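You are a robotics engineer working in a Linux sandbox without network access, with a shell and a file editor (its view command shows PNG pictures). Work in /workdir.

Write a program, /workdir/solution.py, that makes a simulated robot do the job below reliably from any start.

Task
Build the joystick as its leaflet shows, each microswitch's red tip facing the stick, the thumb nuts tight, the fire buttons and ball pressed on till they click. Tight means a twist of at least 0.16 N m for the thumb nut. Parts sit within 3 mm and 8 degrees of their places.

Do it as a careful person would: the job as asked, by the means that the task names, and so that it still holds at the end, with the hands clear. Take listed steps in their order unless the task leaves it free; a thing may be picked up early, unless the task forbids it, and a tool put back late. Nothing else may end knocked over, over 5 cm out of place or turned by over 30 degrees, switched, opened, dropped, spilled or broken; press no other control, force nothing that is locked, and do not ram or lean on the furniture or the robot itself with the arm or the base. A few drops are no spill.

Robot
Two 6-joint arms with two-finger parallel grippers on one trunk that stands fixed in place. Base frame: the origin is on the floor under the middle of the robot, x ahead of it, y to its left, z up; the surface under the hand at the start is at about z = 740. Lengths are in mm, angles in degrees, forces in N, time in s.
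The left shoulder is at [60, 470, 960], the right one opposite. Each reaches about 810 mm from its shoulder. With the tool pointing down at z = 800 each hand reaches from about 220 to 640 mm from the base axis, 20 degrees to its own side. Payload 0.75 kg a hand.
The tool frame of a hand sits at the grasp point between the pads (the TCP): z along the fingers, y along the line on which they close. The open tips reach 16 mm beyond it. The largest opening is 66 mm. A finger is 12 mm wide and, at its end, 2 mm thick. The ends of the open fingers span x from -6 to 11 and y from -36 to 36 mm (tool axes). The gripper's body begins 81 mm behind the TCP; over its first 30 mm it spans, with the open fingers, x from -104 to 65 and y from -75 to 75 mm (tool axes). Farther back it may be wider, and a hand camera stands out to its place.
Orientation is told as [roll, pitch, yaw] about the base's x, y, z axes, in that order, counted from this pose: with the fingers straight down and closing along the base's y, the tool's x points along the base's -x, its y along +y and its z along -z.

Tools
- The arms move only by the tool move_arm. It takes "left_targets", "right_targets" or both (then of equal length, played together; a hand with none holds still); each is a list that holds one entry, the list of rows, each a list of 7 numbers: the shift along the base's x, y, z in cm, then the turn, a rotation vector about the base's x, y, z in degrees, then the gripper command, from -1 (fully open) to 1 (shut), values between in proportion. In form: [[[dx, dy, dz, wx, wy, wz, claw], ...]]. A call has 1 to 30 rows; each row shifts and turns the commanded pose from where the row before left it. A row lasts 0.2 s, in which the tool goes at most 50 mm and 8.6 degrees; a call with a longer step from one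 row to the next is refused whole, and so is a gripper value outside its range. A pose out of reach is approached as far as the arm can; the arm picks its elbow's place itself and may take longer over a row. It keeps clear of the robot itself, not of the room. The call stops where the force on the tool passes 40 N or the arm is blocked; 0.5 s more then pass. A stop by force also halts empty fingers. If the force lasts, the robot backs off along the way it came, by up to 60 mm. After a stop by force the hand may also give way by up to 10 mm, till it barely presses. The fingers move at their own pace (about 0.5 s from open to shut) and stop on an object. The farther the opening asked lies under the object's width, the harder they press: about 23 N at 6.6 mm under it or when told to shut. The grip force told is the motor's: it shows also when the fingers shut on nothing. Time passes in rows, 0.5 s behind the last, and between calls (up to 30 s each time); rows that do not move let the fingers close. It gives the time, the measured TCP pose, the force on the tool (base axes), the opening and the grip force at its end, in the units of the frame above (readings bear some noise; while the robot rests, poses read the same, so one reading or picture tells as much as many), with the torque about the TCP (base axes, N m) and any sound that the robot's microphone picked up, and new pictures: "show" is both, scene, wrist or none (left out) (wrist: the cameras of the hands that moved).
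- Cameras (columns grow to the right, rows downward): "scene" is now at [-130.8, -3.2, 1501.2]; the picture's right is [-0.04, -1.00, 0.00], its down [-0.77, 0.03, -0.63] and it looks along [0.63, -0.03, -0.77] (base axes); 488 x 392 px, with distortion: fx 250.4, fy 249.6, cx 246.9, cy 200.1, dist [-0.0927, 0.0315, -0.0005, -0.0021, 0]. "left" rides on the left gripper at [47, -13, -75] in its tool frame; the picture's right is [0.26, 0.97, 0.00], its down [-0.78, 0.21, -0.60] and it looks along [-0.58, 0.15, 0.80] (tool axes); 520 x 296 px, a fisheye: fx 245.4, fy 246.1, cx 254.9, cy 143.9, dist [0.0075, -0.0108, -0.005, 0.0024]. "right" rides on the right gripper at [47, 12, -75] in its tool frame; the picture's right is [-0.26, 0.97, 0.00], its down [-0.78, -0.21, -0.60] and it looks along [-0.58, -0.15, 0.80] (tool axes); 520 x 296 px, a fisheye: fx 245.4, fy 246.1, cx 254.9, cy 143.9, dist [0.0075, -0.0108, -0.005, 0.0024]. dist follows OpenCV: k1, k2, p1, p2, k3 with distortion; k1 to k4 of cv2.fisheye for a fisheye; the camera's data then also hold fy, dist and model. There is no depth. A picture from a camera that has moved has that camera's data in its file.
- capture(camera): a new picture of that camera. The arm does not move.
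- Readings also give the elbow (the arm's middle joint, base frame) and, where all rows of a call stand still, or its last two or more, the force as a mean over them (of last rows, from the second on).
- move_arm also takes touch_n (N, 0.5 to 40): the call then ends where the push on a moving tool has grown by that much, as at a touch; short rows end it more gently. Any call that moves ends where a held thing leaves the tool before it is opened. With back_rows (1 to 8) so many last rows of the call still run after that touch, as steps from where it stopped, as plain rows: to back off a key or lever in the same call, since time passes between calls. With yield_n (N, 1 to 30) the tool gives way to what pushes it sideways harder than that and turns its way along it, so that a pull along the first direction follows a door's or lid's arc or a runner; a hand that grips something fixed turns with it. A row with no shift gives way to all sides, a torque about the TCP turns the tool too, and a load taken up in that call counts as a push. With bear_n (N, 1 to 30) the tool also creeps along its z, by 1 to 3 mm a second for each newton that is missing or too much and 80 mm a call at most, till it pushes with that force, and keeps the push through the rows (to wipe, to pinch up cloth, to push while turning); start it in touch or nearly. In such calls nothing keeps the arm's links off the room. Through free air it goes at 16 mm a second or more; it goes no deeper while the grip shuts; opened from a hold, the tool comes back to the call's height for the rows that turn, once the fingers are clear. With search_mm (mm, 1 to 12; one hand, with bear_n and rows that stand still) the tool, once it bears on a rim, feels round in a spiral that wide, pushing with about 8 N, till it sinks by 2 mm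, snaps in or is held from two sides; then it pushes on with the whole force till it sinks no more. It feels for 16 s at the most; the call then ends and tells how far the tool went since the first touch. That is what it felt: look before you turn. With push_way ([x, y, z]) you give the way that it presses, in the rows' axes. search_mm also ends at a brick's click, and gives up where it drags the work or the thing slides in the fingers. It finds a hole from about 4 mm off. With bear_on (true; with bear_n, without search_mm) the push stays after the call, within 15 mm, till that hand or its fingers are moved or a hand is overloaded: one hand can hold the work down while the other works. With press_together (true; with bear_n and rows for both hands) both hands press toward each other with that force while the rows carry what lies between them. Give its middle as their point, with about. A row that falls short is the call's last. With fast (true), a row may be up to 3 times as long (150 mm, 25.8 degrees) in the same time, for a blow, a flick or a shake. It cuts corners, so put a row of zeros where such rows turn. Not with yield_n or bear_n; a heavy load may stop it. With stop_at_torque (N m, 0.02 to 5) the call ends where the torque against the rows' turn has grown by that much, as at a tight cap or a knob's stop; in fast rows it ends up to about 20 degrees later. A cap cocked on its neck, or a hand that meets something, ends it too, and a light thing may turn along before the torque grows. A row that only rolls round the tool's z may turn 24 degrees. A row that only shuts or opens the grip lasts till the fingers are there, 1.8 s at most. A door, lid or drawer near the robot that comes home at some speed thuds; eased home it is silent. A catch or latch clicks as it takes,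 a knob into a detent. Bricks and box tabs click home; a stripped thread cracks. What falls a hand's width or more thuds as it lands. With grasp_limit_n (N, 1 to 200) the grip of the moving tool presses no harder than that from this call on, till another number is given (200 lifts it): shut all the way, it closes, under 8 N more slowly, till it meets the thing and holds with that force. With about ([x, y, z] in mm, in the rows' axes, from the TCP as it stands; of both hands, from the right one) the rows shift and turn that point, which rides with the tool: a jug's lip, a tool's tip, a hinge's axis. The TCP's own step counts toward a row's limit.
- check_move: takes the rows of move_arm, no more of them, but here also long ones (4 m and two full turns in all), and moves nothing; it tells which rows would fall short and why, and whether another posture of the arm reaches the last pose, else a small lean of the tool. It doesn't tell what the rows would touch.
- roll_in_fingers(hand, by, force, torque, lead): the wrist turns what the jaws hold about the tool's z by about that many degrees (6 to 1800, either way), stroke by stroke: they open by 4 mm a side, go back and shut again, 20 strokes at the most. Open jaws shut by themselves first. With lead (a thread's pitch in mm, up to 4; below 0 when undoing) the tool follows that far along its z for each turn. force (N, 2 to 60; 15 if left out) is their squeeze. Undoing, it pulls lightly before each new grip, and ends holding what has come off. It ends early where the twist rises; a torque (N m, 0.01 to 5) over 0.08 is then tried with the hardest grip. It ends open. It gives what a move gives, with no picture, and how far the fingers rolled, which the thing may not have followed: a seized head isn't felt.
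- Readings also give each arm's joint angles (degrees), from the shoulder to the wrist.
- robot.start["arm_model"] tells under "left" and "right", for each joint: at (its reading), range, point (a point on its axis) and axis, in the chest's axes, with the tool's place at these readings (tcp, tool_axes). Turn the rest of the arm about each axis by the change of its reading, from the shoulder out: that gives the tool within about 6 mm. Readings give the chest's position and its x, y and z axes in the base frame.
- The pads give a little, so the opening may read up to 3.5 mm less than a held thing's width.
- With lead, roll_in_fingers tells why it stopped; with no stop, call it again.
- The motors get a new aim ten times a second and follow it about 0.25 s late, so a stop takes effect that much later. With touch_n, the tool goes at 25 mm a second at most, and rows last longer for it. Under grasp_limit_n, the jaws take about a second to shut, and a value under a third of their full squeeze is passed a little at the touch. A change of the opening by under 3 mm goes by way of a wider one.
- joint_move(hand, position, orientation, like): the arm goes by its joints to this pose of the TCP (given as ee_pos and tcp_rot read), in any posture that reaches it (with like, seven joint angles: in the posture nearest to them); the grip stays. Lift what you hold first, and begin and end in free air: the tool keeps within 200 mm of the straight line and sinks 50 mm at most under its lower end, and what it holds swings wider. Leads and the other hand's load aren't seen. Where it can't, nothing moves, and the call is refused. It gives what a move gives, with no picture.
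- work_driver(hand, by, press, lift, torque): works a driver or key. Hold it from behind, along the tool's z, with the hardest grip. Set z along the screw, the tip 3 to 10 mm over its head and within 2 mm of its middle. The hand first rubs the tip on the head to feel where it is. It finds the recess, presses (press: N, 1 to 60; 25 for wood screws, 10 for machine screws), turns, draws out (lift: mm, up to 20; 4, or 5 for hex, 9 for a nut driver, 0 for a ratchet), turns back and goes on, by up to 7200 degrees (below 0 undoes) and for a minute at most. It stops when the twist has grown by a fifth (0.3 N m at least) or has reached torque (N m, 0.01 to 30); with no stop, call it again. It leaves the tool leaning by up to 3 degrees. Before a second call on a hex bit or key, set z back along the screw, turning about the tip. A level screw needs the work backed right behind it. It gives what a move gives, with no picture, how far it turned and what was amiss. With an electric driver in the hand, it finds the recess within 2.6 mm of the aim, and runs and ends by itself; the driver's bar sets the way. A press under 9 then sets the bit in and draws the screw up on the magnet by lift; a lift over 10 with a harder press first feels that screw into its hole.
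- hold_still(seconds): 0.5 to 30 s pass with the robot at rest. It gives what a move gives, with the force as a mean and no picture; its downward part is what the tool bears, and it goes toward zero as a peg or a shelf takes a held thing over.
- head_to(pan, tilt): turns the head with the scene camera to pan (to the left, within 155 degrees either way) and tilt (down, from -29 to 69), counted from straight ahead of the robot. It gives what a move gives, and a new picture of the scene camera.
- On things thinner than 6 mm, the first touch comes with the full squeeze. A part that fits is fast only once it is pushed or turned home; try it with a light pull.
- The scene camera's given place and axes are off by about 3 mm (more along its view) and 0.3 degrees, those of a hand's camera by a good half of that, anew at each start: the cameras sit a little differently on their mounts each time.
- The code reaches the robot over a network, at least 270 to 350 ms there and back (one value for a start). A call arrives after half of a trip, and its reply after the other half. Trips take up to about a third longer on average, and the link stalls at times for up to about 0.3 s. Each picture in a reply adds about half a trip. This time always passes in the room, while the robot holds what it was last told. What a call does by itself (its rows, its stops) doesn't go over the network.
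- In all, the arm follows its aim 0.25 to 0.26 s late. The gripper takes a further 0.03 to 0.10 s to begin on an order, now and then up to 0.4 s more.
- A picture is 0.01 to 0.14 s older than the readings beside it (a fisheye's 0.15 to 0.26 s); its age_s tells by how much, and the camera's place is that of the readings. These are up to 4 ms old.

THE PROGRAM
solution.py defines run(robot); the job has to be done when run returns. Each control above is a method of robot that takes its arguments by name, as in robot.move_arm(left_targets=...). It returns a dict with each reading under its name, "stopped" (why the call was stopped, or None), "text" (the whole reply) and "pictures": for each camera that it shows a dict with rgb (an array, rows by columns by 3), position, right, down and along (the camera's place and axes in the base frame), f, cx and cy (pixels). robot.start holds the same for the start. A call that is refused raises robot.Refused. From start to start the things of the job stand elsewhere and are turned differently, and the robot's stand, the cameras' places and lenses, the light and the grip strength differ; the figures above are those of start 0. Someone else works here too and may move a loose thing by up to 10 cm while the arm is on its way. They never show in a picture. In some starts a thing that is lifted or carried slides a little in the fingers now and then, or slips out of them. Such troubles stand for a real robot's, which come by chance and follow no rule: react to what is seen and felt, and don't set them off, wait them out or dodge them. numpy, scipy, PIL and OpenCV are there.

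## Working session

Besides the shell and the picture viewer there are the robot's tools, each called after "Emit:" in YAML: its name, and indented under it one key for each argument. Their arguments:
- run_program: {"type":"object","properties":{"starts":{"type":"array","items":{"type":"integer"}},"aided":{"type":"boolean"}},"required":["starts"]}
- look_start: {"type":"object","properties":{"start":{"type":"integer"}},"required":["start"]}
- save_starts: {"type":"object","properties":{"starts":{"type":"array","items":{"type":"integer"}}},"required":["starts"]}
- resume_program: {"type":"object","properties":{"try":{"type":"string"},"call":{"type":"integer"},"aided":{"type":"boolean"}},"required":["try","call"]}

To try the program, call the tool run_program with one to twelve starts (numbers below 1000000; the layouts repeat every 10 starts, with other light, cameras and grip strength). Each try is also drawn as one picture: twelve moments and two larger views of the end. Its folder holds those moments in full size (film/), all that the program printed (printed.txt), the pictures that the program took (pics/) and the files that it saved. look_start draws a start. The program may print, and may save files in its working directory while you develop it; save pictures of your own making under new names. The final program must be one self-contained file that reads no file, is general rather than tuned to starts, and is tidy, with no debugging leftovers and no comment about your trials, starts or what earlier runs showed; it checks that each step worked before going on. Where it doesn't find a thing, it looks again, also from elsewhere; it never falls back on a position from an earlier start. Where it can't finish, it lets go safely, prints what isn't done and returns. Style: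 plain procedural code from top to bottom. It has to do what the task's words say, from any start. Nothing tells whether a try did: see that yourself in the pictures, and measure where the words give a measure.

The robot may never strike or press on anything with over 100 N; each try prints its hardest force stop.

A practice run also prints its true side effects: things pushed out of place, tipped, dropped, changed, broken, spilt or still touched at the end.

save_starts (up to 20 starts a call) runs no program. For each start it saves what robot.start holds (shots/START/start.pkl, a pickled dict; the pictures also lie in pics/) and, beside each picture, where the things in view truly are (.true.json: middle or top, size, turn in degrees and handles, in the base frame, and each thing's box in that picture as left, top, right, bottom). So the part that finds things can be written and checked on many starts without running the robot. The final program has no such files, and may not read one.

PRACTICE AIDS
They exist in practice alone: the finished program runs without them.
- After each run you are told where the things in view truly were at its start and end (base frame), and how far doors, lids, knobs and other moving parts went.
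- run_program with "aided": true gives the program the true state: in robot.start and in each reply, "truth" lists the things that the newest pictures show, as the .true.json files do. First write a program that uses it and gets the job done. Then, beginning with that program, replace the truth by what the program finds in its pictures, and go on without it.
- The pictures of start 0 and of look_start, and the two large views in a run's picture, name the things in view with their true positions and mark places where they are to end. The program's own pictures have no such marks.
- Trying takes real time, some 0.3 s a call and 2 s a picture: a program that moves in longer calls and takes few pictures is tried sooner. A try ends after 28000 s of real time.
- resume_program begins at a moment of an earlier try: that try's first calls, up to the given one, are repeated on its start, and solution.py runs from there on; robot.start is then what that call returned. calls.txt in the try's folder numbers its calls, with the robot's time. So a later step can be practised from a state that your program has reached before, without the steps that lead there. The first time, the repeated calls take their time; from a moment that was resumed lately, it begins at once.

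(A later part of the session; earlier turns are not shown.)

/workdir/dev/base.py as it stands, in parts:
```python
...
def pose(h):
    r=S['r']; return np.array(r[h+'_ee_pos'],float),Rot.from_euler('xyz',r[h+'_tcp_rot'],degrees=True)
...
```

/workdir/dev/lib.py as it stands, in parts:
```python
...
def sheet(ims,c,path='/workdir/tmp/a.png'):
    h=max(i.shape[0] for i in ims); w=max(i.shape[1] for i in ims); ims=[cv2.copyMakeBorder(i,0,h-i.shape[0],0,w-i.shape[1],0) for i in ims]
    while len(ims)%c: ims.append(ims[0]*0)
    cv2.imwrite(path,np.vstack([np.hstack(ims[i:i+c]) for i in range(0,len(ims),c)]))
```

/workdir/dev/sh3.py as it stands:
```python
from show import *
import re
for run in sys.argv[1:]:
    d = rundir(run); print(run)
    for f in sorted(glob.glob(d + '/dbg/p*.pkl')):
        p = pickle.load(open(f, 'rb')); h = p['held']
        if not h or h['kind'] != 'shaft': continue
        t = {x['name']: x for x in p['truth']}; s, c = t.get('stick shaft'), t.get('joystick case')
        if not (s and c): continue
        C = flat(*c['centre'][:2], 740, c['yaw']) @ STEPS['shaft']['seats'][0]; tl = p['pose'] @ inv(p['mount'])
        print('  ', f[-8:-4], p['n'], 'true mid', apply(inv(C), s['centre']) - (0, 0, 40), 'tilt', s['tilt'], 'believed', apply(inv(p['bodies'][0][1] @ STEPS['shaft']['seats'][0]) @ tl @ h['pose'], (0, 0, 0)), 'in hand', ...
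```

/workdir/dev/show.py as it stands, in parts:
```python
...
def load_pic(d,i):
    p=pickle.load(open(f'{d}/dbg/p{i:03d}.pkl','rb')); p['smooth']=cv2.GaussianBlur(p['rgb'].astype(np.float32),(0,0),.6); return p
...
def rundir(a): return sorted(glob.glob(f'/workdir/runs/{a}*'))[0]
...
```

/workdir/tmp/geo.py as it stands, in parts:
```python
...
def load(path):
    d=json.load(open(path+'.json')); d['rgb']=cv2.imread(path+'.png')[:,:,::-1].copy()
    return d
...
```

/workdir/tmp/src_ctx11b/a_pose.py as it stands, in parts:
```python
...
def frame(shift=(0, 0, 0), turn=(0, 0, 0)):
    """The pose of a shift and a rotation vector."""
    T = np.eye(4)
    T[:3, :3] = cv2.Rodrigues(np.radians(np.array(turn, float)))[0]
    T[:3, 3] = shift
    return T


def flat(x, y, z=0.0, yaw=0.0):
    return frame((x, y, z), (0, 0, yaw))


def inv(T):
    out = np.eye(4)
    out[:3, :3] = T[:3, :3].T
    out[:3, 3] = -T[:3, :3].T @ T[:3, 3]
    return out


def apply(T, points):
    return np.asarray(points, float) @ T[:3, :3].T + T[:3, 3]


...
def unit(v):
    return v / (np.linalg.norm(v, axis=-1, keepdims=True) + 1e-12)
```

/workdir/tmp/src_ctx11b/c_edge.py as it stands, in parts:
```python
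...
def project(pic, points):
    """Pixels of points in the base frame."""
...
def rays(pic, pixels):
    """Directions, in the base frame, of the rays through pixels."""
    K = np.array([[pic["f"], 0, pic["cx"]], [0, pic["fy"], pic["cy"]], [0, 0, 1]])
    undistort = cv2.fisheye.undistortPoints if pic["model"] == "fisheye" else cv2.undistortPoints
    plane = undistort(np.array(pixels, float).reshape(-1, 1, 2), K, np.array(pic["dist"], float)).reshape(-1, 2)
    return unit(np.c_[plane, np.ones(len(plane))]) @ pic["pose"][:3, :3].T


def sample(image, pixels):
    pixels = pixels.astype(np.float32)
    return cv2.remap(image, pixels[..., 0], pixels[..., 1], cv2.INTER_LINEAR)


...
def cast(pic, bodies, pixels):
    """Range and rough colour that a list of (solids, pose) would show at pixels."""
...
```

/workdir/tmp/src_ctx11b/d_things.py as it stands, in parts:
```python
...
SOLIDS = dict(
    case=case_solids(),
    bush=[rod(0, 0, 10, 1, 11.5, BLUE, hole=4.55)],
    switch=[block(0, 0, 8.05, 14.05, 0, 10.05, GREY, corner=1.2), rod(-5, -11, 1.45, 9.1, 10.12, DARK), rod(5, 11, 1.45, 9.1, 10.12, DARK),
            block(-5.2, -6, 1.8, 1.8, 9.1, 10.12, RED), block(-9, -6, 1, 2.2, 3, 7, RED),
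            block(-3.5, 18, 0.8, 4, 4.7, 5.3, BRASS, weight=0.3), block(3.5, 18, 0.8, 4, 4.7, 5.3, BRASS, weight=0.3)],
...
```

```bash
cd /workdir/dev && python3 sh1.py | head -60; cd ..; cat src/e_sight.py | head -150
```

```text
0 043.23 P 10.5 r 10.3 r 9.5 9.4 9.8 r 9.5 9. 8.6 r 8.8 8.7 8.8 r 9. P 10.5 r 8.8 8.4 8.4 r 8.2 8. 8.2 r 8. 7.9 7.8 r 7 |  0.25 0.34 0.33 0.32 0.54 0.43
0 046.33 P 11.1 r 10.5 r 10.5 P 8.7 5.9 -1.5 IN |  0.79 0.81 0.82
0 048.53 P 8.5 4.3 -1.8 IN |  0.71 0.73 0.74
0 048.63 P 9.1 5.2 -2.2 IN |  0.69 0.69 0.70
7 046.39 P 9.6 6.3 0.2 IN |  0.57 0.66 0.66
8 043.28 P 9.5 5.5 2.1 1.9 1.9 IN |  0.74 0.72 0.70
8 046.38 P 10.1 9.9 9.8 r 9.7 9. 9. r 9. 8.9 8.8 r 8.9 P 10.6 r 9.3 9.4 9.2 r 9.1 9. 8.8 r 9.1 8.9 8.9 r 9. P 10.7 r 9. | 
8 047.48 P 19.2 r 19. r 19. P 18.8 r 18.8 r 18.7 P 18.5 r 10.7 r 6.1 6. 6. r 5.8 5.7 5.5 r 5.3 5.2 5.2 IN |  0.68 0.65 0.64
8 047.49 P 14.7 r 11. r 7.1 4.2 2.7 2.7 2.7 IN |  0.81 0.78 0.55
8 048.58 P 9.7 7.6 -0.5 IN |  0.68 0.61 0.59
8 048.59 P 9. 4.2 0.9 0.9 1. IN |  0.71 0.71 0.71
8 048.64 P 11. r 6.8 4.3 1.3 1.2 1.3 IN |  0.73 0.75 0.72
15 043.25 P 20. r 13.6 r 7.7 5.3 3.9 3.8 3.7 r 3.5 3.6 3.7 IN |  0.55 0.55 0.67
16 043.12 P 12.1 r 10.3 r 8. 8.2 8.1 r 5.1 4.8 1.7 -1.5 IN |  0.67 0.70 0.67
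16 043.17 P 6.9 7.4 5.9 0.1 IN |  0.61 0.67 0.66
16 043.22 P 9.5 7.8 1.3 -2.4 IN |  0.68 0.72 0.69
16 046.32 P 9.7 5.8 -2.2 IN |  0.65 0.69 0.67
16 046.34 P 12.2 r 7.7 6.9 5.5 0.1 IN |  0.73 0.74 0.73
16 046.35 P 11.3 r 7.5 7.6 7.6 r 7.3 7.4 7.4 r 7.2 7.2 7.3 r 7.1 P 11. r 6.4 6.3 4.1 2.8 1.3 0.8 -0.5 IN |  0.66 0.69 0.67
16 046.37 P 10.6 r 5.4 1.5 -1.5 IN |  0.69 0.78 0.75
16 046.47 P 10.8 r 7.6 4.1 -1.2 IN |  0.71 0.73 0.73
16 047.32 P 14.7 r 11.7 r 7.7 5.7 2.7 2.7 2.6 IN |  0.66 0.65 0.67
16 047.35 P 14.5 r 10. 5.7 2.2 2.2 2.1 IN |  0.77 0.81 0.80
16 047.37 P 14.5 r 8.4 5.6 2.8 2.7 2.7 IN |  0.62 0.65 0.63
16 047.42 P 14. r 9.1 5.1 3.2 3.2 3.2 r 2.8 2.7 2.9 IN |  0.59 0.61 0.52
16 047.44 P 18.7 r 11.1 r 4.9 1.9 1.7 1.9 IN |  0.69 0.68 0.70
16 047.45 P 10.3 r 6.1 3.4 3.4 3.2 r 3.2 3.1 3.1 IN |  0.69 0.76 0.57
16 048.52 P 9.6 4.7 -1.7 IN |  0.60 0.65 0.68
16 048.54 P 11.9 r 7.8 5. 0.5 IN |  0.65 0.72 0.67
16 048.55 P 8.7 8.7 3.9 1.6 0.6 IN |  0.59 0.60 0.65
16 048.57 P 10.2 r 5.6 0.8 -1.5 IN |  0.61 0.67 0.68
24 043.10 P 10.6 r 5. -0.4 IN |  0.78 0.77 0.73
24 043.20 P 8. 7.7 0.9 -3. IN |  0.83 0.82 0.81
24 046.30 P 11.6 r 6.5 1.6 0.2 IN |  0.76 0.78 0.82
24 047.40 P 10.2 r 6.3 3.7 2.6 2.6 IN |  0.75 0.75 0.80
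24 048.50 P 10.4 r 6.5 5.6 3. -0.8 IN |  0.78 0.78 0.73
32 043.11 P 10.3 r 5.3 1.9 0.6 IN |  0.92 0.93 0.74
32 043.21 P 9.9 4.5 -1.1 IN |  0.79 0.78 0.58
32 046.31 P 11.6 r 8.7 3.8 -0.6 IN |  0.55 0.58 0.62
32 047.41 P 13.7 r 13.7 r 13.6 P 10.7 r 7.9 5.9 2. 2. 2. IN |  0.67 0.68 0.67
32 048.51 P 10.8 r 4.9 1.9 -0.9 IN |  0.89 0.78 0.84
40 043.16 P 11.1 r 7.6 7.4 7.5 r 7.5 7.4 7.5 r 7.2 7.3 7.2 r 7.2 P 15.6 r 13.5 r 12.6 P 13.8 r 12.9 r 12.4 P 15.5 r 15.4 | 
40 043.26 P 10.8 r 7.9 4.6 -0.6 IN |  0.62 0.63 0.58
40 046.36 P 12.1 r 9.4 9.6 9.2 r 6.3 5.1 -0.1 IN |  0.61 0.64 0.69
40 047.36 P 16.5 r 13.3 r 9.7 8.7 6.8 4.9 5. 5. r 4.9 4.8 4.8 r 4.8 4.6 4.6 IN |  0.65 0.62 0.71
40 048.56 P 9.6 5.1 -1.3 IN |  0.53 0.59 0.51
41 046.46 P 11. r 8.4 8.6 6.2 -0.7 IN |  0.55 0.57 0.55
# --------------------------------------------------------------------------------- finding things

# A finger's outline in the tool frame, y counted from its inner face: back edge, tip, far edge.
FINGER_EDGES = [((14.5, 15.5, -15.5), (8.6, 3.1, 13.9)), ((7.6, 0, 15.85), (0.8, -0.1, 15.65)), ((-2.2, 0.15, 13.4), (-19.3, 4.9, -34.4))]


def finger_points(width, side):
    """Points on the outside of a finger's blade, of its knuckle and of its root."""
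    blade = [(x, y, 16 - d) for d in (0, 4, 9, 16, 25, 35, 45, 55, 68)
             for x, y in ((9.5 + 0.2 * d, 0), (8.1 + 0.2 * d, 2 + 0.43 * d), (-1.1 - 0.27 * d, 0), (-1.1 - 0.3 * d, 2 + 0.3 * d))]
    knuckle = [(x, y, z) for x, z in ((17, -36), (25, -41), (28.5, -50), (27, -60), (10, -60)) for y in (1, 14, 28)]
    root = [(x, y, z) for x, z in ((27, -56), (28, -75), (5, -75), (-20, -60)) for y in (0, 14, 33)]
    return [(np.array(piece, float) + (0, width / 2, 0)) * (1, side, 1) for piece in (blade, knuckle, root)]


def develop(camera):
    """The newest picture of a camera, with its true pose and a mask of what the fingers leave free."""
    pic = dict(now["reply"]["pictures"][camera])
    u, _, v = np.linalg.svd(np.array([pic["right"], pic["down"], pic["along"]], float).T)
    pic["pose"] = frame(pic["position"])
    pic["pose"][:3, :3] = u @ v
    pic["smooth"] = cv2.GaussianBlur(pic["rgb"].astype(np.float32), (0, 0), 0.6)
    free = np.full(pic["rgb"].shape[:2], 255, np.uint8)
    if camera in HANDS:
        mount = arms[camera].setdefault("mount", inv(read_pose(camera)) @ pic["pose"])
        pic["pose"], pic["width"], pic["joints"] = tool(camera) @ mount, opening(camera), read_joints(camera)
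        rows, columns = np.indices(free.shape)
        free[np.hypot(columns - pic["cx"], rows - pic["cy"]) > 250] = 0
        for piece in finger_points(pic["width"], -1) + finger_points(pic["width"], 1):
            cv2.fillConvexPoly(free, cv2.convexHull(project(pic, apply(tool(camera), piece)).round().astype(np.int32)), 0)
    pic["free"] = cv2.erode(free, np.ones((5, 5), np.uint8), borderValue=0)
    return pic


def snap(hand):
    """Let the hand come to rest and take a picture with its camera."""
    call("move_arm", **{hand + "_targets": [[[0, 0, 0, 0, 0, 0, arms[hand]["claw"]]]]}, show="wrist")
    return develop(hand)


def fit_mount(hand, pics):
    """Correct the camera's place on the hand by where the fingers' edges show."""
    points, ways = (np.concatenate(column) for column in zip(*[segment(a, b, 2.0) for a, b in FINGER_EDGES]))
    shift = np.zeros(3)
    for reach in (14, 10, 6, 3, 2, 2):
        rows = []
        for pic in pics:
            T = pic["pose"] @ inv(arms[hand]["mount"])
            for side in (-1, 1):
                X = apply(T, (points + (0, pic["width"] / 2, 0)) * (1, side, 1) - shift)
                uv, across = project(pic, X), normals(pic, X, ways * (-side, -1, -side) @ T[:3, :3].T)
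                off, strength = find_edges(pic, uv, across, np.full(X.shape, 0.577), np.zeros(len(X), bool), reach)
                J = np.array([((project(pic, X - 0.05 * axis) - uv) * across).sum(1) / 0.05 for axis in T[:3, :3].T]).T
                rows.append(np.c_[J, off][(strength > 25) & (uv[:, 1] < 290)])
        rows = np.vstack(rows)
        shift += least_squares(lambda x: np.r_[rows[:, :3] @ x - rows[:, 3], 0.3 * (shift + x)], np.zeros(3),
                               loss="cauchy", f_scale=max(0.5, reach / 5)).x
    arms[hand]["mount"] = frame(shift) @ arms[hand]["mount"]


def top_view(pic, corner, size, cell):
    """A picture laid flat on the table, with masks of what differs from the bare table in brightness, redness or blueness."""
    X, Y = np.indices(np.round(np.array(size) / cell).astype(int)) * cell + np.reshape(corner, (2, 1, 1))
    uv = project(pic, np.stack([X, Y, np.full(X.shape, TABLE + 6)], -1))
    seen = sample(pic["free"], uv) == 255
    if seen.sum() < 100:
        raise Trouble("the place is out of sight")
    r, g, b = np.moveaxis(np.log(sample(pic["smooth"], uv) + 10), -1, 0)
    tone = np.stack([(r + g + b) / 3, r - g, b - g], -1)
    tone -= np.median(tone[seen & (b - r >= np.percentile((b - r)[seen], 60))], 0)
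    box = (int(60 / cell) | 1,) * 2
    for limit in (0.3, 0.2):
        bare = (seen & (np.hypot(tone[..., 1], tone[..., 2]) < 0.045) & (np.abs(tone[..., 0]) < limit)).astype(np.float32)
        tone -= cv2.blur(cv2.blur(tone * bare[..., None], box), box) / (cv2.blur(cv2.blur(bare, box), box)[..., None] + 0.02)
    light, red, blue = np.moveaxis(cv2.GaussianBlur(tone, (0, 0), 1.2 / cell), -1, 0)
    odd = np.hypot(np.hypot(red, blue) / 0.065, light / np.where(light > 0, 0.2, 0.5))
    masks = dict(any=odd > 1, plain=odd > 1.7, dark=(light < -0.45) & (np.hypot(red, blue) < 0.25),
                 vivid=np.hypot(red, blue) > 0.22, yellow=blue + red < -0.5)
    return dict(corner=np.array(corner), cell=cell, seen=seen, tone=tone, masks={name: m & seen for name, m in masks.items()})


def blobs_in(view, hidden=np.False_):
    """The patches of a top view, each with its place, direction and looks."""
    blobs = []
    for mask in (mask & ~hidden for mask in view["masks"].values()):
        contours, nesting = cv2.findContours(mask.astype(np.uint8), cv2.RETR_CCOMP, cv2.CHAIN_APPROX_NONE)
        for i, contour in enumerate(contours):
            if nesting[0, i, 3] >= 0 or not 100 < cv2.contourArea(contour) * view["cell"] ** 2 < 50000:
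                continue
            tone = view["tone"][cv2.drawContours(np.zeros(mask.shape, np.uint8), [contour], 0, 1, -1) > 0]
            strength = np.linalg.norm(tone * (0.5, 1, 1), axis=1)
            at, sides, angle = cv2.minAreaRect((contour[:, 0, ::-1] * view["cell"] + view["corner"]).astype(np.float32))
            looks = np.r_[np.log(np.sort(sides)[::-1] + view["cell"]), np.median(tone[strength >= np.median(strength)], 0)]
            blobs.append(dict(at=np.array(at), yaw=angle + 90 * (sides[1] > sides[0]), looks=looks))
    return blobs


# Length, width, brightness, redness and blueness of each thing in a top view (of the cover: its boss), and how much they vary.
LOOKS = dict(
    case=((198, 124, -0.9, 0.08, -0.04), (0.07, 0.1, 0.25, 0.08, 0.08)),
    cover=((51, 44, -0.95, 0.1, -0.05), (0.14, 0.11, 0.3, 0.06, 0.06)),
    gate=((110, 34, -0.15, 0.28, -1.15), (0.12, 0.3, 0.4, 0.15, 0.25)),
    bush=((28, 24, -0.62, -0.24, 0.33), (0.25, 0.25, 0.3, 0.1, 0.11)),
    switch=((35, 22, -0.58, 0.08, -0.02), (0.15, 0.18, 0.18, 0.05, 0.05)),
    nut=((34, 29, -0.2, 0.16, -0.31), (0.2, 0.15, 0.3, 0.06, 0.09)),
    button=((52, 38, -0.35, 0.62, -0.5), (0.25, 0.2, 0.3, 0.13, 0.16)),
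    washer=((39, 38, 0.13, 0.12, -0.11), (0.11, 0.11, 0.13, 0.05, 0.06)),
    ball=((50, 43, -0.62, 1.15, -0.07), (0.2, 0.15, 0.25, 0.25, 0.12)),
)


def unlikeness(kind, blob):
    usual, spread = LOOKS[kind]
    return float(np.square((blob["looks"] - np.r_[np.log(usual[:2]), usual[2:]]) / spread).sum())


def slide(pic, solids, guess, radius, others):
    """Shift a guess sideways to where its edges match the picture best. Gives the match and the pose."""
    size = max(np.max(s["half"]) for s in solids)
    edges = visible_edges(pic, solids, guess, others, max(1.5, size / 16))
    if edges is None:
        return -1.0, guess
    points, weight, across, change, shiny = edges
    middle, eye = apply(guess, points.mean(0)), pic["pose"][:3, 3]
    reach = radius * pic["f"] / norm(middle - eye)
    shifts = np.mgrid[-reach:reach:1.5, -reach:reach:1.5].reshape(2, -1).T
    shifts = shifts[np.linalg.norm(shifts, axis=1) < reach]
    uv = project(pic, apply(guess, points))[:, None] + shifts
    soft = cv2.GaussianBlur(pic["smooth"], (0, 0), 0.8 if size < 30 else 1.4)
    slope = contrasts(sample(soft, uv + across[:, None]) - sample(soft, uv - across[:, None]), change, shiny)
    votes = np.tanh(slope / np.where(shiny[:, None], 50, 25)) * (sample(pic["free"], uv) == 255)
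    match = weight @ votes / (weight.sum() + 10) - 0.08 * (np.linalg.norm(shifts, axis=1) / reach) ** 2
    way = rays(pic, project(pic, middle) + shifts[match.argmax()])[0]
    return match.max(), frame(eye + way * (middle[2] - eye[2]) / way[2] - middle) @ guess


def locate(pic, solids, guesses, radius, doubt, others=()):
    """Like fit, for a thing that lies within a radius of one of several guesses."""
    ranked = sorted((slide(pic, solids, T, radius, others) for T in guesses), key=lambda found: -found[0])
    return max((fit(pic, solids, T, doubt, (7, 5, 3, 2, 2), others) for _, T in ranked[:3]), key=lambda found: found[1])
```

```bash
cd /workdir && sed -n 110,200p src/c_edge.py; cat dev/show.py | head -60; sed -n 1,10p src/g_plan.py
```

```text
        return [circle(solid["middle"] + part * to_eye, size * np.sqrt(1 - part), step, u, unit(np.cross(to_eye, u)))]
    runs = []
    for half in [size] if solid["hole"] is None else [size, solid["hole"]]:
        for z in (z1, z0) if z1 - z0 > 1.5 else (z1,):
            if solid["form"] == "rod":
                runs.append(circle((x, y, z), half, step))
                continue
            (hx, hy), c = half, solid["corner"]
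            for k in (-1, 1):
                runs.append(segment((x - hx + c, y + k * hy, z), (x + hx - c, y + k * hy, z), step))
                runs.append(segment((x + k * hx, y - hy + c, z), (x + k * hx, y + hy - c, z), step))
    if solid["form"] == "rod":
        dx, dy = eye[:2] - (x, y)
        angles = np.arctan2(dy, dx) + np.arccos(min(1.0, size / (np.hypot(dx, dy) + 1e-9))) * np.array([-1, 1])
        sides = size * np.c_[np.cos(angles), np.sin(angles)]
    else:
        sides = size * np.array([(1, 1), (1, -1), (-1, 1), (-1, -1)]) if solid["corner"] < 1 else []
    if z1 - z0 >= 3:
        runs += [segment((x + dx, y + dy, z0 + 0.7), (x + dx, y + dy, z1 - 0.7), step) for dx, dy in sides]
    return runs


def normals(pic, points, ways):
    return unit(project(pic, points + 0.1 * ways) - project(pic, points))[:, ::-1] * (1, -1)


def visible_edges(pic, solids, T, others, step):
    """Edge points that a picture should show, with their weight, normal and expected change of colour."""
    eye = pic["pose"][:3, 3]
    runs = [(p, d, np.full(len(p), s["weight"])) for s in solids if s["weight"] for p, d in edges_of(s, apply(inv(T), eye), step)]
    points, ways, weight = (np.concatenate(column) for column in zip(*runs))
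    keep = sample(pic["free"], project(pic, apply(T, points))[None])[0] == 255
    if keep.sum() < 8:
        return None
    points, ways, weight, X = points[keep], ways[keep], weight[keep], apply(T, points[keep])
    uv, across = project(pic, X), normals(pic, X, ways @ T[:3, :3].T)
    depth, colour = cast(pic, [(solids, T), *others], np.vstack([uv + k * across for k in (-0.2, 0.2, -1.6, 1.6)]))
    depth, colour = depth.reshape(4, -1), colour.reshape(4, -1, 3)
    change, away = colour[1] - colour[0], np.linalg.norm(X - eye, axis=1)
    contrast = np.linalg.norm(change, axis=1)
    grazing = (ways[:, 2] != 0) * 3.0
    seen = (np.abs(depth[:2] - away).min(0) < 0.012 * away + grazing) & (contrast > 25)
    crowded = np.linalg.norm(colour[3] - colour[2] - change, axis=1) > 0.35 * contrast
    shiny = (colour[:2] == SHINY).all(2).any(0) & (colour[:2].mean(2).min(0) > 75)
    shiny |= np.isclose(unit(colour[:2]) @ unit(np.array(BRASS)), 1).any(0)
    if seen.sum() < 8:
        return None
    return points[seen], (weight * np.where(crowded, 0.25, 1.0))[seen], across[seen], unit(change[seen]), shiny[seen]


def contrasts(steps, change, shiny):
    """How well steps of colour match the expected change; on shiny metal any step does."""
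    return np.where(shiny[:, None], np.linalg.norm(steps, axis=2), np.einsum("nsc,nc->ns", steps, change))


def find_edges(pic, uv, across, change, shiny, reach):
    """How far along its normal each expected edge truly lies (pixels), and how strong it is."""
    s = np.arange(-reach - 1, reach + 1.01, 0.5)
    profile = sample(pic["smooth"], uv[:, None] + across[:, None] * s[None, :, None])
    slope = contrasts(profile[:, 2:] - profile[:, :-2], change, shiny)
    peak = (slope[:, 1:-1] >= slope[:, :-2]) & (slope[:, 1:-1] >= slope[:, 2:])
    score = peak * np.sqrt(np.maximum(slope[:, 1:-1], 0)) * np.exp(-0.5 * (s[2:-2] / (0.8 * reach)) ** 2)
    i, n = score.argmax(1) + 1, np.arange(len(uv))
    a, b, c = slope[n, i - 1], slope[n, i], slope[n, i + 1]
    return s[i + 1] + 0.25 * np.clip((a - c) / np.minimum(a - 2 * b + c, -1e-6), -1, 1), np.where(score.max(1) > 0, b, 0)


def fit(pic, solids, guess, doubt, reaches=(8, 5, 3, 2, 2), others=(), pivot=(0, 0, 0)):
    """Refine a pose by the edges in a picture. Doubt is how far the guess may be off, in its own axes about the pivot.

    Gives the pose, the share of the expected edges that were found, and the information that they carry."""
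    T, hinge = guess, frame(pivot)
    step = max(1.0, max(np.max(s["half"]) for s in solids) / 40)
    for reach in reaches:
        edges = visible_edges(pic, solids, T, others, step)
        if edges is None:
            return guess, 0.0, np.zeros((6, 6))
        points, weight, across, change, shiny = edges
        uv = project(pic, apply(T, points))
        shift, strength = find_edges(pic, uv, across, change, shiny, reach)
        nudged = [apply(T @ hinge @ frame(e[:3], e[3:]), points - pivot) for e in 0.05 * np.eye(6)]
        J = ((project(pic, np.array(nudged)) - uv) * across).sum(2).T / 0.05
        off, stiff, x = six(inv(guess @ hinge) @ T @ hinge), np.diag(1 / np.square(doubt)), np.zeros(6)
        trust = weight * np.clip((strength - 3) / 12, 0, 1) / max(0.6, 0.2 * reach) ** 2
        for scale in np.geomspace(reach, max(0.6, 0.18 * reach), 6):
            weighted = J.T * trust / (1 + ((shift - J @ x) / scale) ** 2) ** 2
            x = np.linalg.solve(weighted @ J + stiff, weighted @ shift - stiff @ off)
        T = T @ hinge @ frame(x[:3], x[3:]) @ inv(hinge)
    return T, (weight * (strength > 5) * (np.abs(shift - J @ x) < 0.9)).sum() / weight.sum(), weighted @ J


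"""show.py RUN ids... : pictures with the last fit of each kind overlaid"""
from lib import *
import argparse,os
def load_pic(d,i):
    p=pickle.load(open(f'{d}/dbg/p{i:03d}.pkl','rb')); p['smooth']=cv2.GaussianBlur(p['rgb'].astype(np.float32),(0,0),.6); return p
def load_fits(d):
    out=[]
    if not os.path.exists(f'{d}/dbg/fits.pkl'): return out
    f=open(f'{d}/dbg/fits.pkl','rb')
    while True:
        try: out.append(pickle.load(f))
        except EOFError: return out
def rundir(a): return sorted(glob.glob(f'/workdir/runs/{a}*'))[0]
if __name__=='__main__':
    a=argparse.ArgumentParser(); a.add_argument('d'); a.add_argument('n',nargs='+',type=int); a.add_argument('-s',type=float,default=1.3); a.add_argument('-c',type=int,default=3); a.add_argument('-r',default=None); a.add_argument('-raw',action='store_true'); a.add_argument('-both',action='store_true')
    a=a.parse_args(); d=rundir(a.d); F=load_fits(d); ims=[]
    for i in a.n:
        p=load_pic(d,i); best={}
        for f in F:
            if f['id']==i and (f['kind'] not in best or f['q']>best[f['kind']]['q']): best[f['kind']]=f
        for raw in ([True,False] if a.both else [a.raw]):
            im=overlay(p,[] if raw else [(f['solids'],f['T']) for f in best.values()],a.s,mask=False)
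            if a.r: x0,y0,x1,y1=[int(int(v)*a.s) for v in a.r.split(',')]; im=im[y0:y1,x0:x1]
            if p['camera']!='scene': im=im[::-1,::-1].copy()
            cv2.putText(im,f"p{i} "+' '.join('%s %.2f'%(k,f['q']) for k,f in best.items()),(3,14),0,.5,(0,255,255),1); ims.append(im)
    sheet(ims,min(a.c,len(ims)))
# --------------------------------------------------------------------------------- choosing a grip

def hold(width, low, bite, lean, yaws=(0,), places=((0, 0),), rolls=(0,), play=6.0, give=4.5):
    """A way to hold a thing: its width there, the height of the fingertips, how far behind them the grip's middle lies,
    how far the hand may lean while it fits the part (below 0: for carrying only), the room beside each open finger,
    and how far under the width the opening may read."""
    return dict(width=width, low=low, bite=bite, lean=lean, yaws=yaws, places=places, rolls=rolls,
                opening=width + 2 * play, least=width - give)
```

```bash
cd /workdir/dev && python3 sh3.py 046_start38 043_start23 043_start16 046_start35 046_start33 047_start41 047_start48 2>&1 | cut -c1-220 | head -60
```

```text
046_start38
   p068 254 true mid [ 2.01  0.56 32.  ] tilt 1 believed [ 1.55  0.67 30.76] in hand [ 0.43  0.   39.74] tool x in case [-0.27 -0.95] 
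   p069 256 true mid [ 1.01  0.59 17.  ] tilt 0 believed [ 0.87  1.27 16.42] in hand [-0.06  0.54 39.57] tool x in case [-0.27 -0.96] 
   p070 271 true mid [ 0.98 -0.41 18.  ] tilt 6 believed [ 1.15 -0.5  16.  ] in hand [-0.36  0.45 39.58] tool x in case [-0.27 -0.95] 
   p071 287 true mid [ 2.08  2.56 19.  ] tilt 8 believed [ 1.33  1.17 16.85] in hand [-0.01  0.41 39.63] tool x in case [-0.27 -0.96] 
   p072 300 true mid [ 2.08  2.56 19.  ] tilt 9 believed [ 1.64  1.63 17.44] in hand [ 0.15  0.42 39.66] tool x in case [-0.27 -0.95] 
   p073 315 true mid [ 3.08  2.52 19.  ] tilt 9 believed [ 1.61  1.58 17.19] in hand [ 0.15  0.43 39.65] tool x in case [-0.27 -0.95] 
   p075 331 true mid [ 1.05  1.59 30.  ] tilt 10 believed [-0.77 -0.04 28.46] in hand [ 0.15  0.42 39.65] tool x in case [-0.27 -0.95] 
   p076 333 true mid [ 3.11  3.52 19.  ] tilt 9 believed [ 2.8   1.59 17.86] in hand [ 0.16  0.39 39.65] tool x in case [-0.27 -0.96] 
   p077 349 true mid [ 2.08  2.56 20.  ] tilt 9 believed [ 1.35  0.75 17.92] in hand [ 0.18  0.4  39.66] tool x in case [-0.27 -0.96] 
   p078 363 true mid [ 0.05  1.63 18.  ] tilt 9 believed [-1.01  0.06 15.47] in hand [ 0.17  0.4  39.66] tool x in case [-0.27 -0.95] 
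   p079 377 true mid [ 3.04  1.52 19.  ] tilt 9 believed [ 1.67  0.62 16.81] in hand [ 0.22  0.45 39.66] tool x in case [-0.27 -0.95] 
   p080 389 true mid [ 3.11  3.52 19.  ] tilt 9 believed [ 2.85  1.56 17.25] in hand [ 0.2   0.42 39.67] tool x in case [-0.27 -0.95] 
   p082 409 true mid [ 1.05  1.59 34.  ] tilt 9 believed [-0.84  0.64 32.02] in hand [ 0.23  0.46 39.67] tool x in case [-0.27 -0.95] 
   p083 411 true mid [ 2.08  2.56 17.  ] tilt 9 believed [ 0.43  0.99 15.34] in hand [ 0.25  0.42 39.68] tool x in case [-0.27 -0.95] 
   p084 426 true mid [ 3.04  1.52 19.  ] tilt 9 believed [ 2.21 -0.73 17.31] in hand [ 0.27  0.42 39.69] tool x in case [-0.27 -0.95] 
   p085 440 true mid [ 2.04  1.56 19.  ] tilt 9 believed [ 0.54  0.49 17.43] in hand [ 0.25  0.41 39.68] tool x in case [-0.26 -0.95] 
   p086 456 true mid [ 2.04  1.56 19.  ] tilt 9 believed [ 1.67 -0.7  17.61] in hand [ 0.26  0.41 39.68] tool x in case [-0.27 -0.95] 
   p087 472 true mid [ 2.04  1.56 19.  ] tilt 9 believed [ 1.72  0.64 17.04] in hand [ 0.27  0.42 39.68] tool x in case [-0.27 -0.95] 
   p089 489 true mid [ 0.01  0.63 31.  ] tilt 9 believed [-0.81 -0.99 28.52] in hand [ 0.27  0.41 39.68] tool x in case [-0.27 -0.95] 
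   p090 491 true mid [ 1.05  1.59 18.  ] tilt 9 believed [ 1.16  0.39 17.05] in hand [ 0.29  0.41 39.68] tool x in case [-0.27 -0.95] 
   p091 504 true mid [ 2.04  1.56 18.  ] tilt 9 believed [ 1.73  0.52 16.09] in hand [ 0.26  0.4  39.68] tool x in case [-0.27 -0.96] 
   p092 517 true mid [ 2.04  1.56 19.  ] tilt 9 believed [ 1.31  0.49 17.19] in hand [ 0.29  0.42 39.69] tool x in case [-0.27 -0.95] 
   p093 531 true mid [ 2.04  1.56 19.  ] tilt 9 believed [ 2.3  -0.54 17.01] in hand [ 0.27  0.39 39.69] tool x in case [-0.27 -0.95] 
   p094 545 true mid [ 4.11  3.49 21.  ] tilt 9 believed [ 3.65  1.87 18.68] in hand [ 0.3   0.4  39.68] tool x in case [-0.27 -0.96] 
   p095 547 true mid [ 2.04  1.56 19.  ] tilt 9 believed [ 1.23 -0.08 16.75] in hand [ 0.3   0.38 39.68] tool x in case [-0.27 -0.95] 
   p097 565 true mid [-0.09 -2.37 28.  ] tilt 9 believed [-0.56 -4.36 26.76] in hand [ 0.32  0.41 39.68] tool x in case [-0.27 -0.95] 
   p098 567 true mid [ 2.08  2.56 19.  ] tilt 9 believed [ 1.63  0.99 17.53] in hand [ 0.31  0.4  39.69] tool x in case [-0.27 -0.95] 
043_start23
   p067 251 true mid [-1.02 -0.34 31.  ] tilt 1 believed [-0.81 -0.19 29.57] in hand [ 3.66  0.   66.43] tool x in case [-1.    0.01] 
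   p068 253 true mid [ 0.98 -0.41 17.  ] tilt 0 believed [ 1.74  0.33 16.42] in hand [ 3.9   0.05 66.18] tool x in case [-1.    0.01] 
   p069 255 true mid [ 3.04  1.52 18.  ] tilt 11 believed [ 1.29  0.85 18.89] in hand [ 0.75  1.62 65.01] tool x in case [-0.99  0.02] 
   p070 270 true mid [ 3.08  2.52 17.  ] tilt 16 believed [ 2.72  1.88 16.04] in hand [ 0.79  1.69 64.93] tool x in case [-0.99  0.01] 
   p071 284 true mid [ 5.01  0.45 16.  ] tilt 19 believed [ 2.22 -0.66 14.77] in hand [ 4.24  1.46 65.5 ] tool x in case [-0.99  0.01] 
043_start16
   p067 242 true mid [ 0.55  0.68 32.  ] tilt 0 believed [ 1.19  0.96 30.43] in hand [-33.9    0.    52.73] tool x in case [ 0.39 -0.67] 
   p068 244 true mid [ 1.75  4.99 19.  ] tilt 1 believed [ 2.14  3.48 17.19] in hand [-33.27   0.93  53.22] tool x in case [ 0.39 -0.66] 
   p069 246 true mid [-1.99  3.25 21.  ] tilt 6 believed [ 0.87  0.95 17.58] in hand [-29.22  -5.24  56.8 ] tool x in case [ 0.45 -0.66] 
   p070 259 true mid [-1.99  3.25 23.  ] tilt 5 believed [ 2.59  1.49 19.16] in hand [-29.34  -5.33  56.7 ] tool x in case [ 0.44 -0.67] 
   p071 261 true mid [-3.95  2.86 20.  ] tilt 9 believed [ 1.26  0.94 16.11] in hand [-27.29  -9.43  57.74] tool x in case [ 0.49 -0.67] 
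   p072 266 true mid [-4.33  4.83 23.  ] tilt 9 believed [ 0.66  2.75 18.53] in hand [-27.4   -9.3   57.68] tool x in case [ 0.48 -0.68] 
   p073 272 true mid [-2.97  3.06 22.  ] tilt 10 believed [ 2.17  1.06 17.2 ] in hand [-27.23  -9.37  57.79] tool x in case [ 0.49 -0.67] 
   p074 274 true mid [-7.09  3.27 21.  ] tilt 13 believed [ 1.13  0.58 15.88] in hand [-24.42 -13.8   58.77] tool x in case [ 0.52 -0.67] 
   p075 280 true mid [-4.93  2.67 23.  ] tilt 15 believed [ 2.27  1.74 18.12] in hand [-24.95 -15.09  58.05] tool x in case [ 0.54 -0.67] 
   p077 292 true mid [-10.63   0.55  29.  ] tilt 15 believed [-2.66  1.81 24.8 ] in hand [-24.51 -15.61  58.17] tool x in case [ 0.7 -0.5] 
   p078 294 true mid [-7.3  -0.84 20.  ] tilt 15 believed [ 0.82  0.07 15.78] in hand [-24.12 -15.59  58.41] tool x in case [ 0.7 -0.5] 
   p079 300 true mid [-3.76  1.88 23.  ] tilt 15 believed [ 3.82  3.76 18.8 ] in hand [-24.7  -15.74  58.05] tool x in case [ 0.69 -0.51] 
   p080 302 true mid [-4.55  0.71 21.  ] tilt 15 believed [ 2.9   2.85 16.52] in hand [-24.91 -15.35  58.04] tool x in case [ 0.7  -0.51] 
   p081 310 true mid [-7.3  -0.84 21.  ] tilt 16 believed [ 0.67 -0.55 16.6 ] in hand [-25.01 -15.04  57.99] tool x in case [ 0.68 -0.51] 
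   p082 316 true mid [-7.69  1.12 22.  ] tilt 17 believed [ 0.78  0.92 17.35] in hand [-24.1  -15.    58.59] tool x in case [ 0.69 -0.51] 
   p083 323 true mid [-6.7   1.31 24.  ] tilt 16 believed [ 1.76  1.36 18.49] in hand [-24.62 -15.01  58.18] tool x in case [ 0.68 -0.51] 
   p085 332 true mid [-9.65  0.74 34.  ] tilt 16 believed [-1.16  2.41 28.7 ] in hand [-25.45 -16.1   57.4 ] tool x in case [ 0.69 -0.5 ] 
   p086 334 true mid [-7.88  2.1  22.  ] tilt 18 believed [ 0.55  2.6  16.63] in hand [-24.58 -17.95  57.13] tool x in case [ 0.7  -0.48] 
   p087 342 true mid [-6.1   3.46 23.  ] tilt 17 believed [ 3.46  4.04 17.07] in hand [-24.32 -15.57  58.29] tool x in case [ 0.69 -0.5 ] 
   p088 349 true mid [-8.86  1.91 24.  ] tilt 17 believed [ 0.72  1.18 18.68] in hand [-25.04 -14.76  57.96] tool x in case [ 0.68 -0.49] 
   p089 355 true mid [-8.67  0.93 23.  ] tilt 19 believed [ 0.8  -0.91 16.93] in hand [-25.74 -14.64  57.5 ] tool x in case [ 0.67 -0.49] 
   p090 357 true mid [-4.52  5.81 24.  ] tilt 9 believed [ 1.21  3.47 19.21] in hand [-32.19  -4.83  54.99] tool x in case [ 0.56 -0.5 ] 
046_start35
   p074 265 true mid [ 0.99  1.88 33.  ] tilt 1 believed [ 0.26  1.46 30.13] in hand [-4.86  0.   41.58] tool x in case [-0.01 -0.96] 
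   p075 267 true mid [-0.21  1.13 20.  ] tilt 0 believed [ 0.47  1.29 16.62] in hand [-4.33 -0.19 41.74] tool x in case [-0.01 -0.96] 
```

```bash
cd /workdir/dev && cat > sh4.py <<'EOF'
from show import *
ims=[]
for run, ids in (('046_start38',(68,69,70,72)),('046_start35',(74,75,76,77))):
    d=rundir(run)
    for i in ids:
        p=load_pic(d,i)
        tl=p['pose']@inv(p['mount'])
        c=project(p,apply(tl,np.array([[0,0,5.]])))[0]
        x0,y0=int(c[0])-55,max(0,int(c[1])-90)
        im=p['rgb'][y0:y0+160,x0:x0+110]
        im=cv2.resize(im,None,fx=3.2,fy=3.2,interpolation=cv2.INTER_CUBIC)[::-1,::-1].copy()
        im=np.pad(im,((0,512-im.shape[0]),(0,0),(0,0)))
        cv2.putText(im,f'{run[-2:]} p{i}',(3,14),0,.5,(0,255,255),1); ims.append(im)
sheet(ims,4)
EOF
python3 sh4.py; ls -la ../tmp/a.png
```

```text
-rw-r--r-- 1 agent agent 1373501 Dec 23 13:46 ../tmp/a.png
```

View /workdir/tmp/a.png

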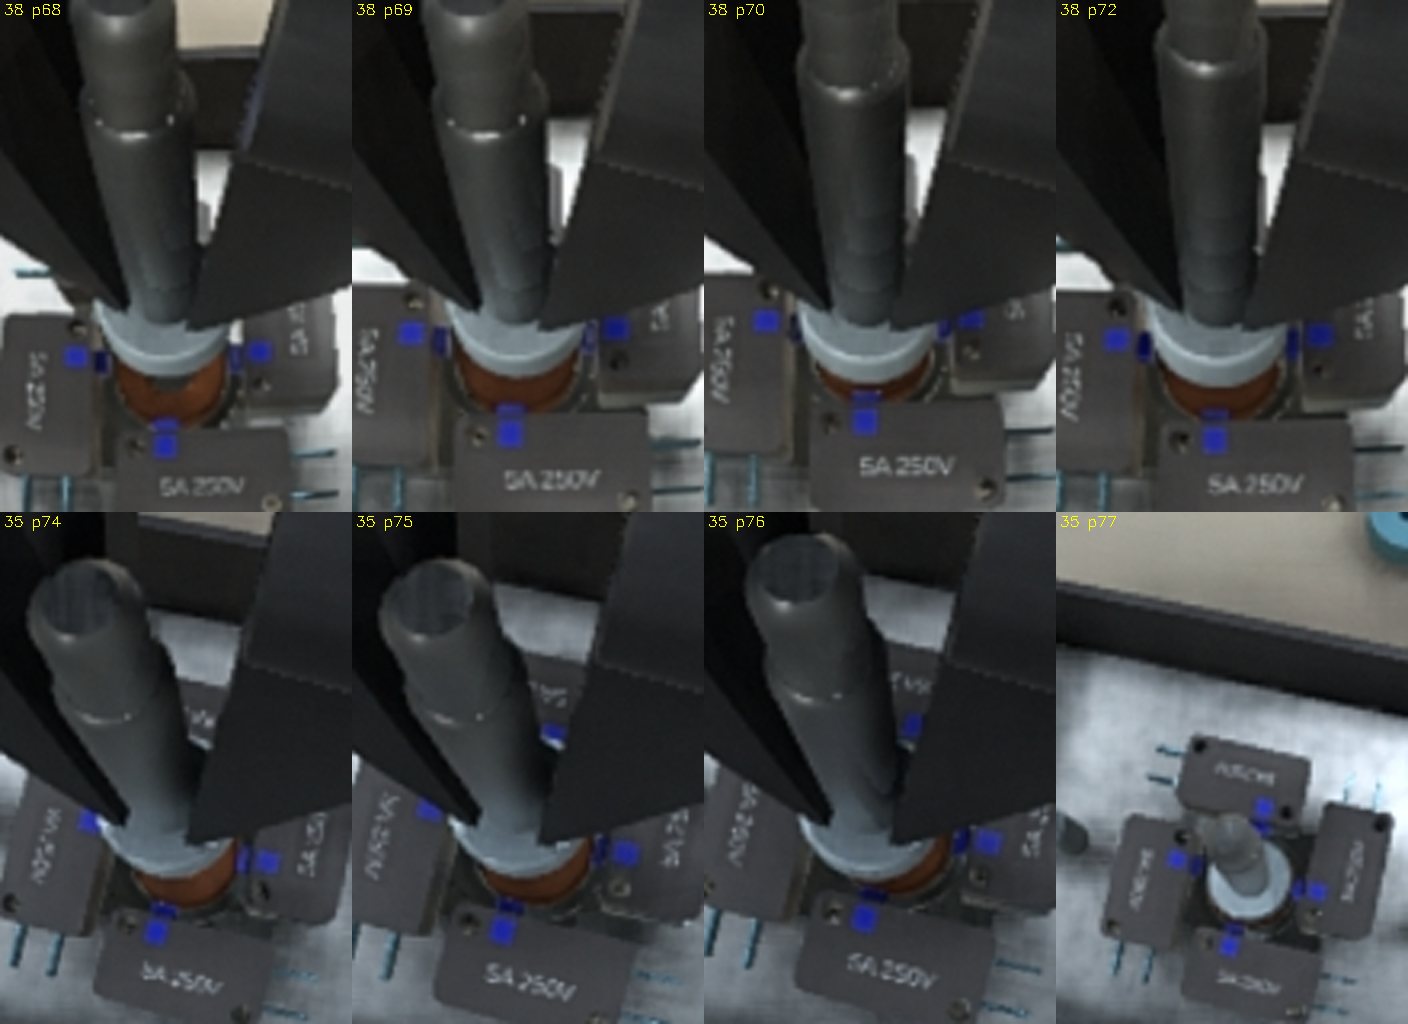

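```bash
cd /workdir && sed -n 1,75p src/c_edge.py | grep -n "^def \|\"\"\"" ; sed -n '/^def cast/,/^def circle/p' src/c_edge.py | head -50; cat > dev/sh5.py <<'EOF'
from show import *
def pivot_of(first, T0, pic, T1, mode):
    uv = project(first, apply(T0, np.mgrid[-4:4.1:0.5, -4:4.1:0.5, 62:81:6].reshape(3, -1).T))
    uv = np.unique(uv.round(), axis=0)
    uv = uv[(uv[:, 1] > 1) & (uv[:, 1] < 294)]
    if len(uv) < 30: return None
    depth = cast(first, [(SOLIDS['shaft'], T0)], uv)[0]
    points = apply(inv(T0), first['pose'][:3, 3] + rays(first, uv) * np.minimum(depth, 999)[:, None])
    keep = (points[:, 2] > 50) & (depth < 200)
    if keep.sum() < 30: return None
    points, uv = points[keep], uv[keep]
    angles = np.arange(-24, 24.1, 0.5)
    poses = np.array([frame((0, 0, 31), (0, a, 0)) @ flat(0, 0, -31) for a in angles])
    def grey(p):
        g = np.log(p['smooth'].mean(2) + 10)
        return (g - cv2.GaussianBlur(g, (0, 0), 3)) if mode == 'hp' else g
    a = sample(grey(first), uv[None])[0]
    b = sample(grey(pic), project(pic, np.array([apply(T1 @ P, points) for P in poses])))
    if mode == 'abs': score = -np.abs(b - a).mean(1)
    else: score = unit(b - b.mean(1, keepdims=True)) @ unit(a - a.mean())
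    return angles[score.argmax()], score.max(), keep.sum()
for d in sorted(glob.glob('/workdir/runs/04[678]_*')) + [rundir('043_start23'), rundir('043_start16')]:
    ps = []
    for f in sorted(glob.glob(d + '/dbg/p*.pkl'))[40:110]:
        p = pickle.load(open(f, 'rb')); h = p['held']
        if h and h['kind'] == 'shaft': ps.append(load_pic(d, int(f[-7:-4])))
        if len(ps) > 5: break
    if len(ps) < 2: continue
    ref = ps[1]; pose = ps[1]['held']['pose']; a = pose[:3, 2]
    out = []
    for p in ps[:1] + ps[2:]:
        tilt = [x['tilt'] for x in p['truth'] if x['name'] == 'stick shaft']
        rs = [pivot_of(ref, ref['pose'] @ inv(ref['mount']) @ pose, p, p['pose'] @ inv(p['mount']) @ pose, m) for m in ('ncc', 'hp', 'abs')]
        out.append(f"t{tilt[0] if tilt else '?'}: " + ('none' if rs[0] is None else '%.1f(%.2f) %.1f(%.2f) %.1f' % (rs[0][0], rs[0][1], rs[1][0], rs[1][1], rs[2][0])))
    print(d[-11:], round(np.degrees(np.arctan2(a[0], -a[2]))), rs[0] and rs[0][2], ' | '.join(out))
EOF
cd dev && time python3 sh5.py 2>&1 | cut -c1-230 | head -50
```

```text
9:def project(pic, points):
10:    """Pixels of points in the base frame."""
27:def rays(pic, pixels):
28:    """Directions, in the base frame, of the rays through pixels."""
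35:def sample(image, pixels):
40:def block(x, y, half_x, half_y, z0, z1, colour, hole=None, corner=0.5, weight=1.0):
45:def rod(x, y, radius, z0, z1, colour, hole=None, weight=1.0):
49:def globe(radius, top, colour):
53:def crossing(offset, way, radius):
54:    """Where rays enter and leave a circle or a sphere about the origin."""
61:def side_span(solid, half, eye, way):
62:    """Where rays enter and leave a solid, its top and bottom left aside."""
72:def cast(pic, bodies, pixels):
73:    """Range and rough colour that a list of (solids, pose) would show at pixels."""
def cast(pic, bodies, pixels):
    """Range and rough colour that a list of (solids, pose) would show at pixels."""
    ways = rays(pic, pixels)
    depth, colour = np.full(len(ways), np.inf), np.tile(np.array(TABLE_COLOUR, float), (len(ways), 1))
    for solids, T in bodies:
        eye, way = apply(inv(T), pic["pose"][:3, 3]), ways @ T[:3, :3] + 1e-12
        for s in solids:
            za, zb = (s["z"][0] - eye[2]) / way[:, 2], (s["z"][1] - eye[2]) / way[:, 2]
            face = np.minimum(za, zb)
            t0, t1 = side_span(s, s["half"], eye, way)
            t0, t1 = np.maximum(t0, face), np.minimum(t1, np.maximum(za, zb))
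            if s["hole"] is not None:
                h0, h1 = side_span(s, s["hole"], eye, way)
                t0 = np.where((h0 < t0) & (t0 < h1), h1, t0)
            hit = (t0 < t1) & (t0 > 0) & (t0 < depth)
            depth[hit] = t0[hit]
            shade = 0.8 if s["form"] == "globe" else 1.0 if has_fallen(T) and s["colour"] == ORANGE else 0.5
            colour[hit] = np.where(t0[hit] == face[hit], 1.0, shade)[:, None] * s["colour"]
    return depth, colour


def segment(a, b, step):
    a, b = np.array(a, float), np.array(b, float)
    count = max(1, int(norm(b - a) / step))
    return a + (b - a) * ((np.arange(count) + 0.5) / count)[:, None], np.tile(unit(b - a), (count, 1))


def circle(middle, radius, step, u=(1, 0, 0), v=(0, 1, 0)):
046_start30 24 704 t1: 0.0(0.98) 0.0(0.93) 0.0
046_start31 32 722 t0: 0.0(0.99) 0.0(0.96) 0.0
046_start32 16 730 t0: 0.0(0.99) 0.0(0.97) 0.0
046_start33 0 827 t0: 0.0(1.00) 0.0(0.97) 0.0 | t0: 0.5(0.94) 0.5(0.78) 0.0
046_start34 16 729 t0: 0.0(0.95) 0.0(0.87) 0.0
046_start35 16 758 t1: 0.0(0.97) 0.0(0.92) 0.0 | t2: 2.5(0.95) 2.5(0.84) 2.0
046_start36 40 744 t1: 0.0(1.00) 0.0(0.95) 0.0
046_start37 16 728 t1: 0.0(0.85) 0.0(0.77) 0.0
046_start38 8 816 t1: 0.0(0.99) 0.0(0.94) 0.0 | t6: 6.0(0.78) 6.0(0.76) 6.0 | t8: 10.0(0.68) 9.5(0.60) 9.0 | t9: 10.0(0.67) 9.5(0.54) 9.5 | t9: 10.0(0.66) 9.5(0.55) 9.5
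046_start39 7 806 t1: 0.0(0.98) 0.0(0.91) 0.0
046_start46 41 800 t1: 0.0(1.00) 0.0(0.93) 0.0 | t1: 0.0(1.00) 0.0(0.98) 0.0
046_start47 16 745 t0: 0.0(0.92) 0.0(0.89) 0.5
047_start32 16 743 t1: 0.0(0.96) 0.0(0.87) 0.0
047_start35 16 792 t1: 0.0(0.98) 0.0(0.96) 0.0
047_start36 40 784 t1: 0.0(1.00) 0.0(0.97) 0.0
047_start37 16 737 t1: 0.0(0.95) 0.0(0.93) 0.0
047_start40 24 691 t0: 0.0(0.99) 0.0(0.97) 0.0
047_start41 32 707 t1: 0.0(0.99) 0.0(0.89) 0.0 | t1: 0.0(0.99) 0.0(0.95) 0.0 | t0: 0.0(0.99) 0.0(0.92) 0.0
047_start42 16 768 t1: 0.0(0.89) 0.0(0.81) 0.0
047_start44 16 733 t5: 0.0(1.00) 0.0(0.98) 0.0
047_start45 16 749 t5: 0.0(1.00) 0.0(0.98) 0.0
047_start48 8 778 t1: 0.0(0.99) 0.0(0.94) 0.0 | t1: 0.0(0.99) 0.0(0.96) 0.0 | t1: 0.5(0.97) 0.5(0.88) 0.5
047_start49 8 792 t0: -0.5(0.72) 0.0(0.65) 0.0
048_start50 24 704 t2: 0.0(0.99) 0.0(0.94) 0.0
048_start51 32 711 t1: 0.0(0.99) 0.0(0.97) 0.0
048_start52 16 743 t1: 0.0(0.92) 0.0(0.84) 0.0
048_start53 0 841 t0: 0.0(0.98) 0.0(0.98) 0.0
048_start54 16 747 t0: 0.0(0.93) 0.0(0.94) 0.0
048_start55 16 715 t1: 0.0(0.98) 0.0(0.92) -0.5
048_start56 40 761 t1: 0.0(1.00) 0.0(0.94) 0.0 | t1: 0.0(1.00) 0.0(0.99) 0.0
048_start57 16 736 t0: 0.0(0.98) 0.0(0.97) 0.0
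048_start58 8 792 t1: 0.0(0.97) 0.0(0.89) 0.0
048_start59 8 796 t1: 0.0(0.98) 0.0(0.94) 0.0
048_start63 0 844 t0: 0.0(0.96) 0.0(0.96) 0.0
048_start64 8 797 t0: 0.0(0.95) 0.0(0.91) 0.0
043_start23 0 687 t1: 0.0(0.99) 0.0(0.98) 0.0 | t11: 0.0(0.76) 0.0(0.83) 0.0 | t16: 2.5(0.76) 3.0(0.74) 3.0 | t19: 5.0(0.70) 5.5(0.61) 4.5
043_start16 40 584 t0: 0.0(1.00) 0.0(0.99) 0.0 | t6: 0.0(1.00) 0.0(0.98) 0.0 | t5: -0.5(0.98) -0.5(0.89) -0.5 | t9: -0.5(0.98) -0.5(0.87) -0.5 | t9: -0.5(0.99) -0.5(0.90) -0.5
real	0m8.448s
user	0m5.305s
sys	0m1.702s
```

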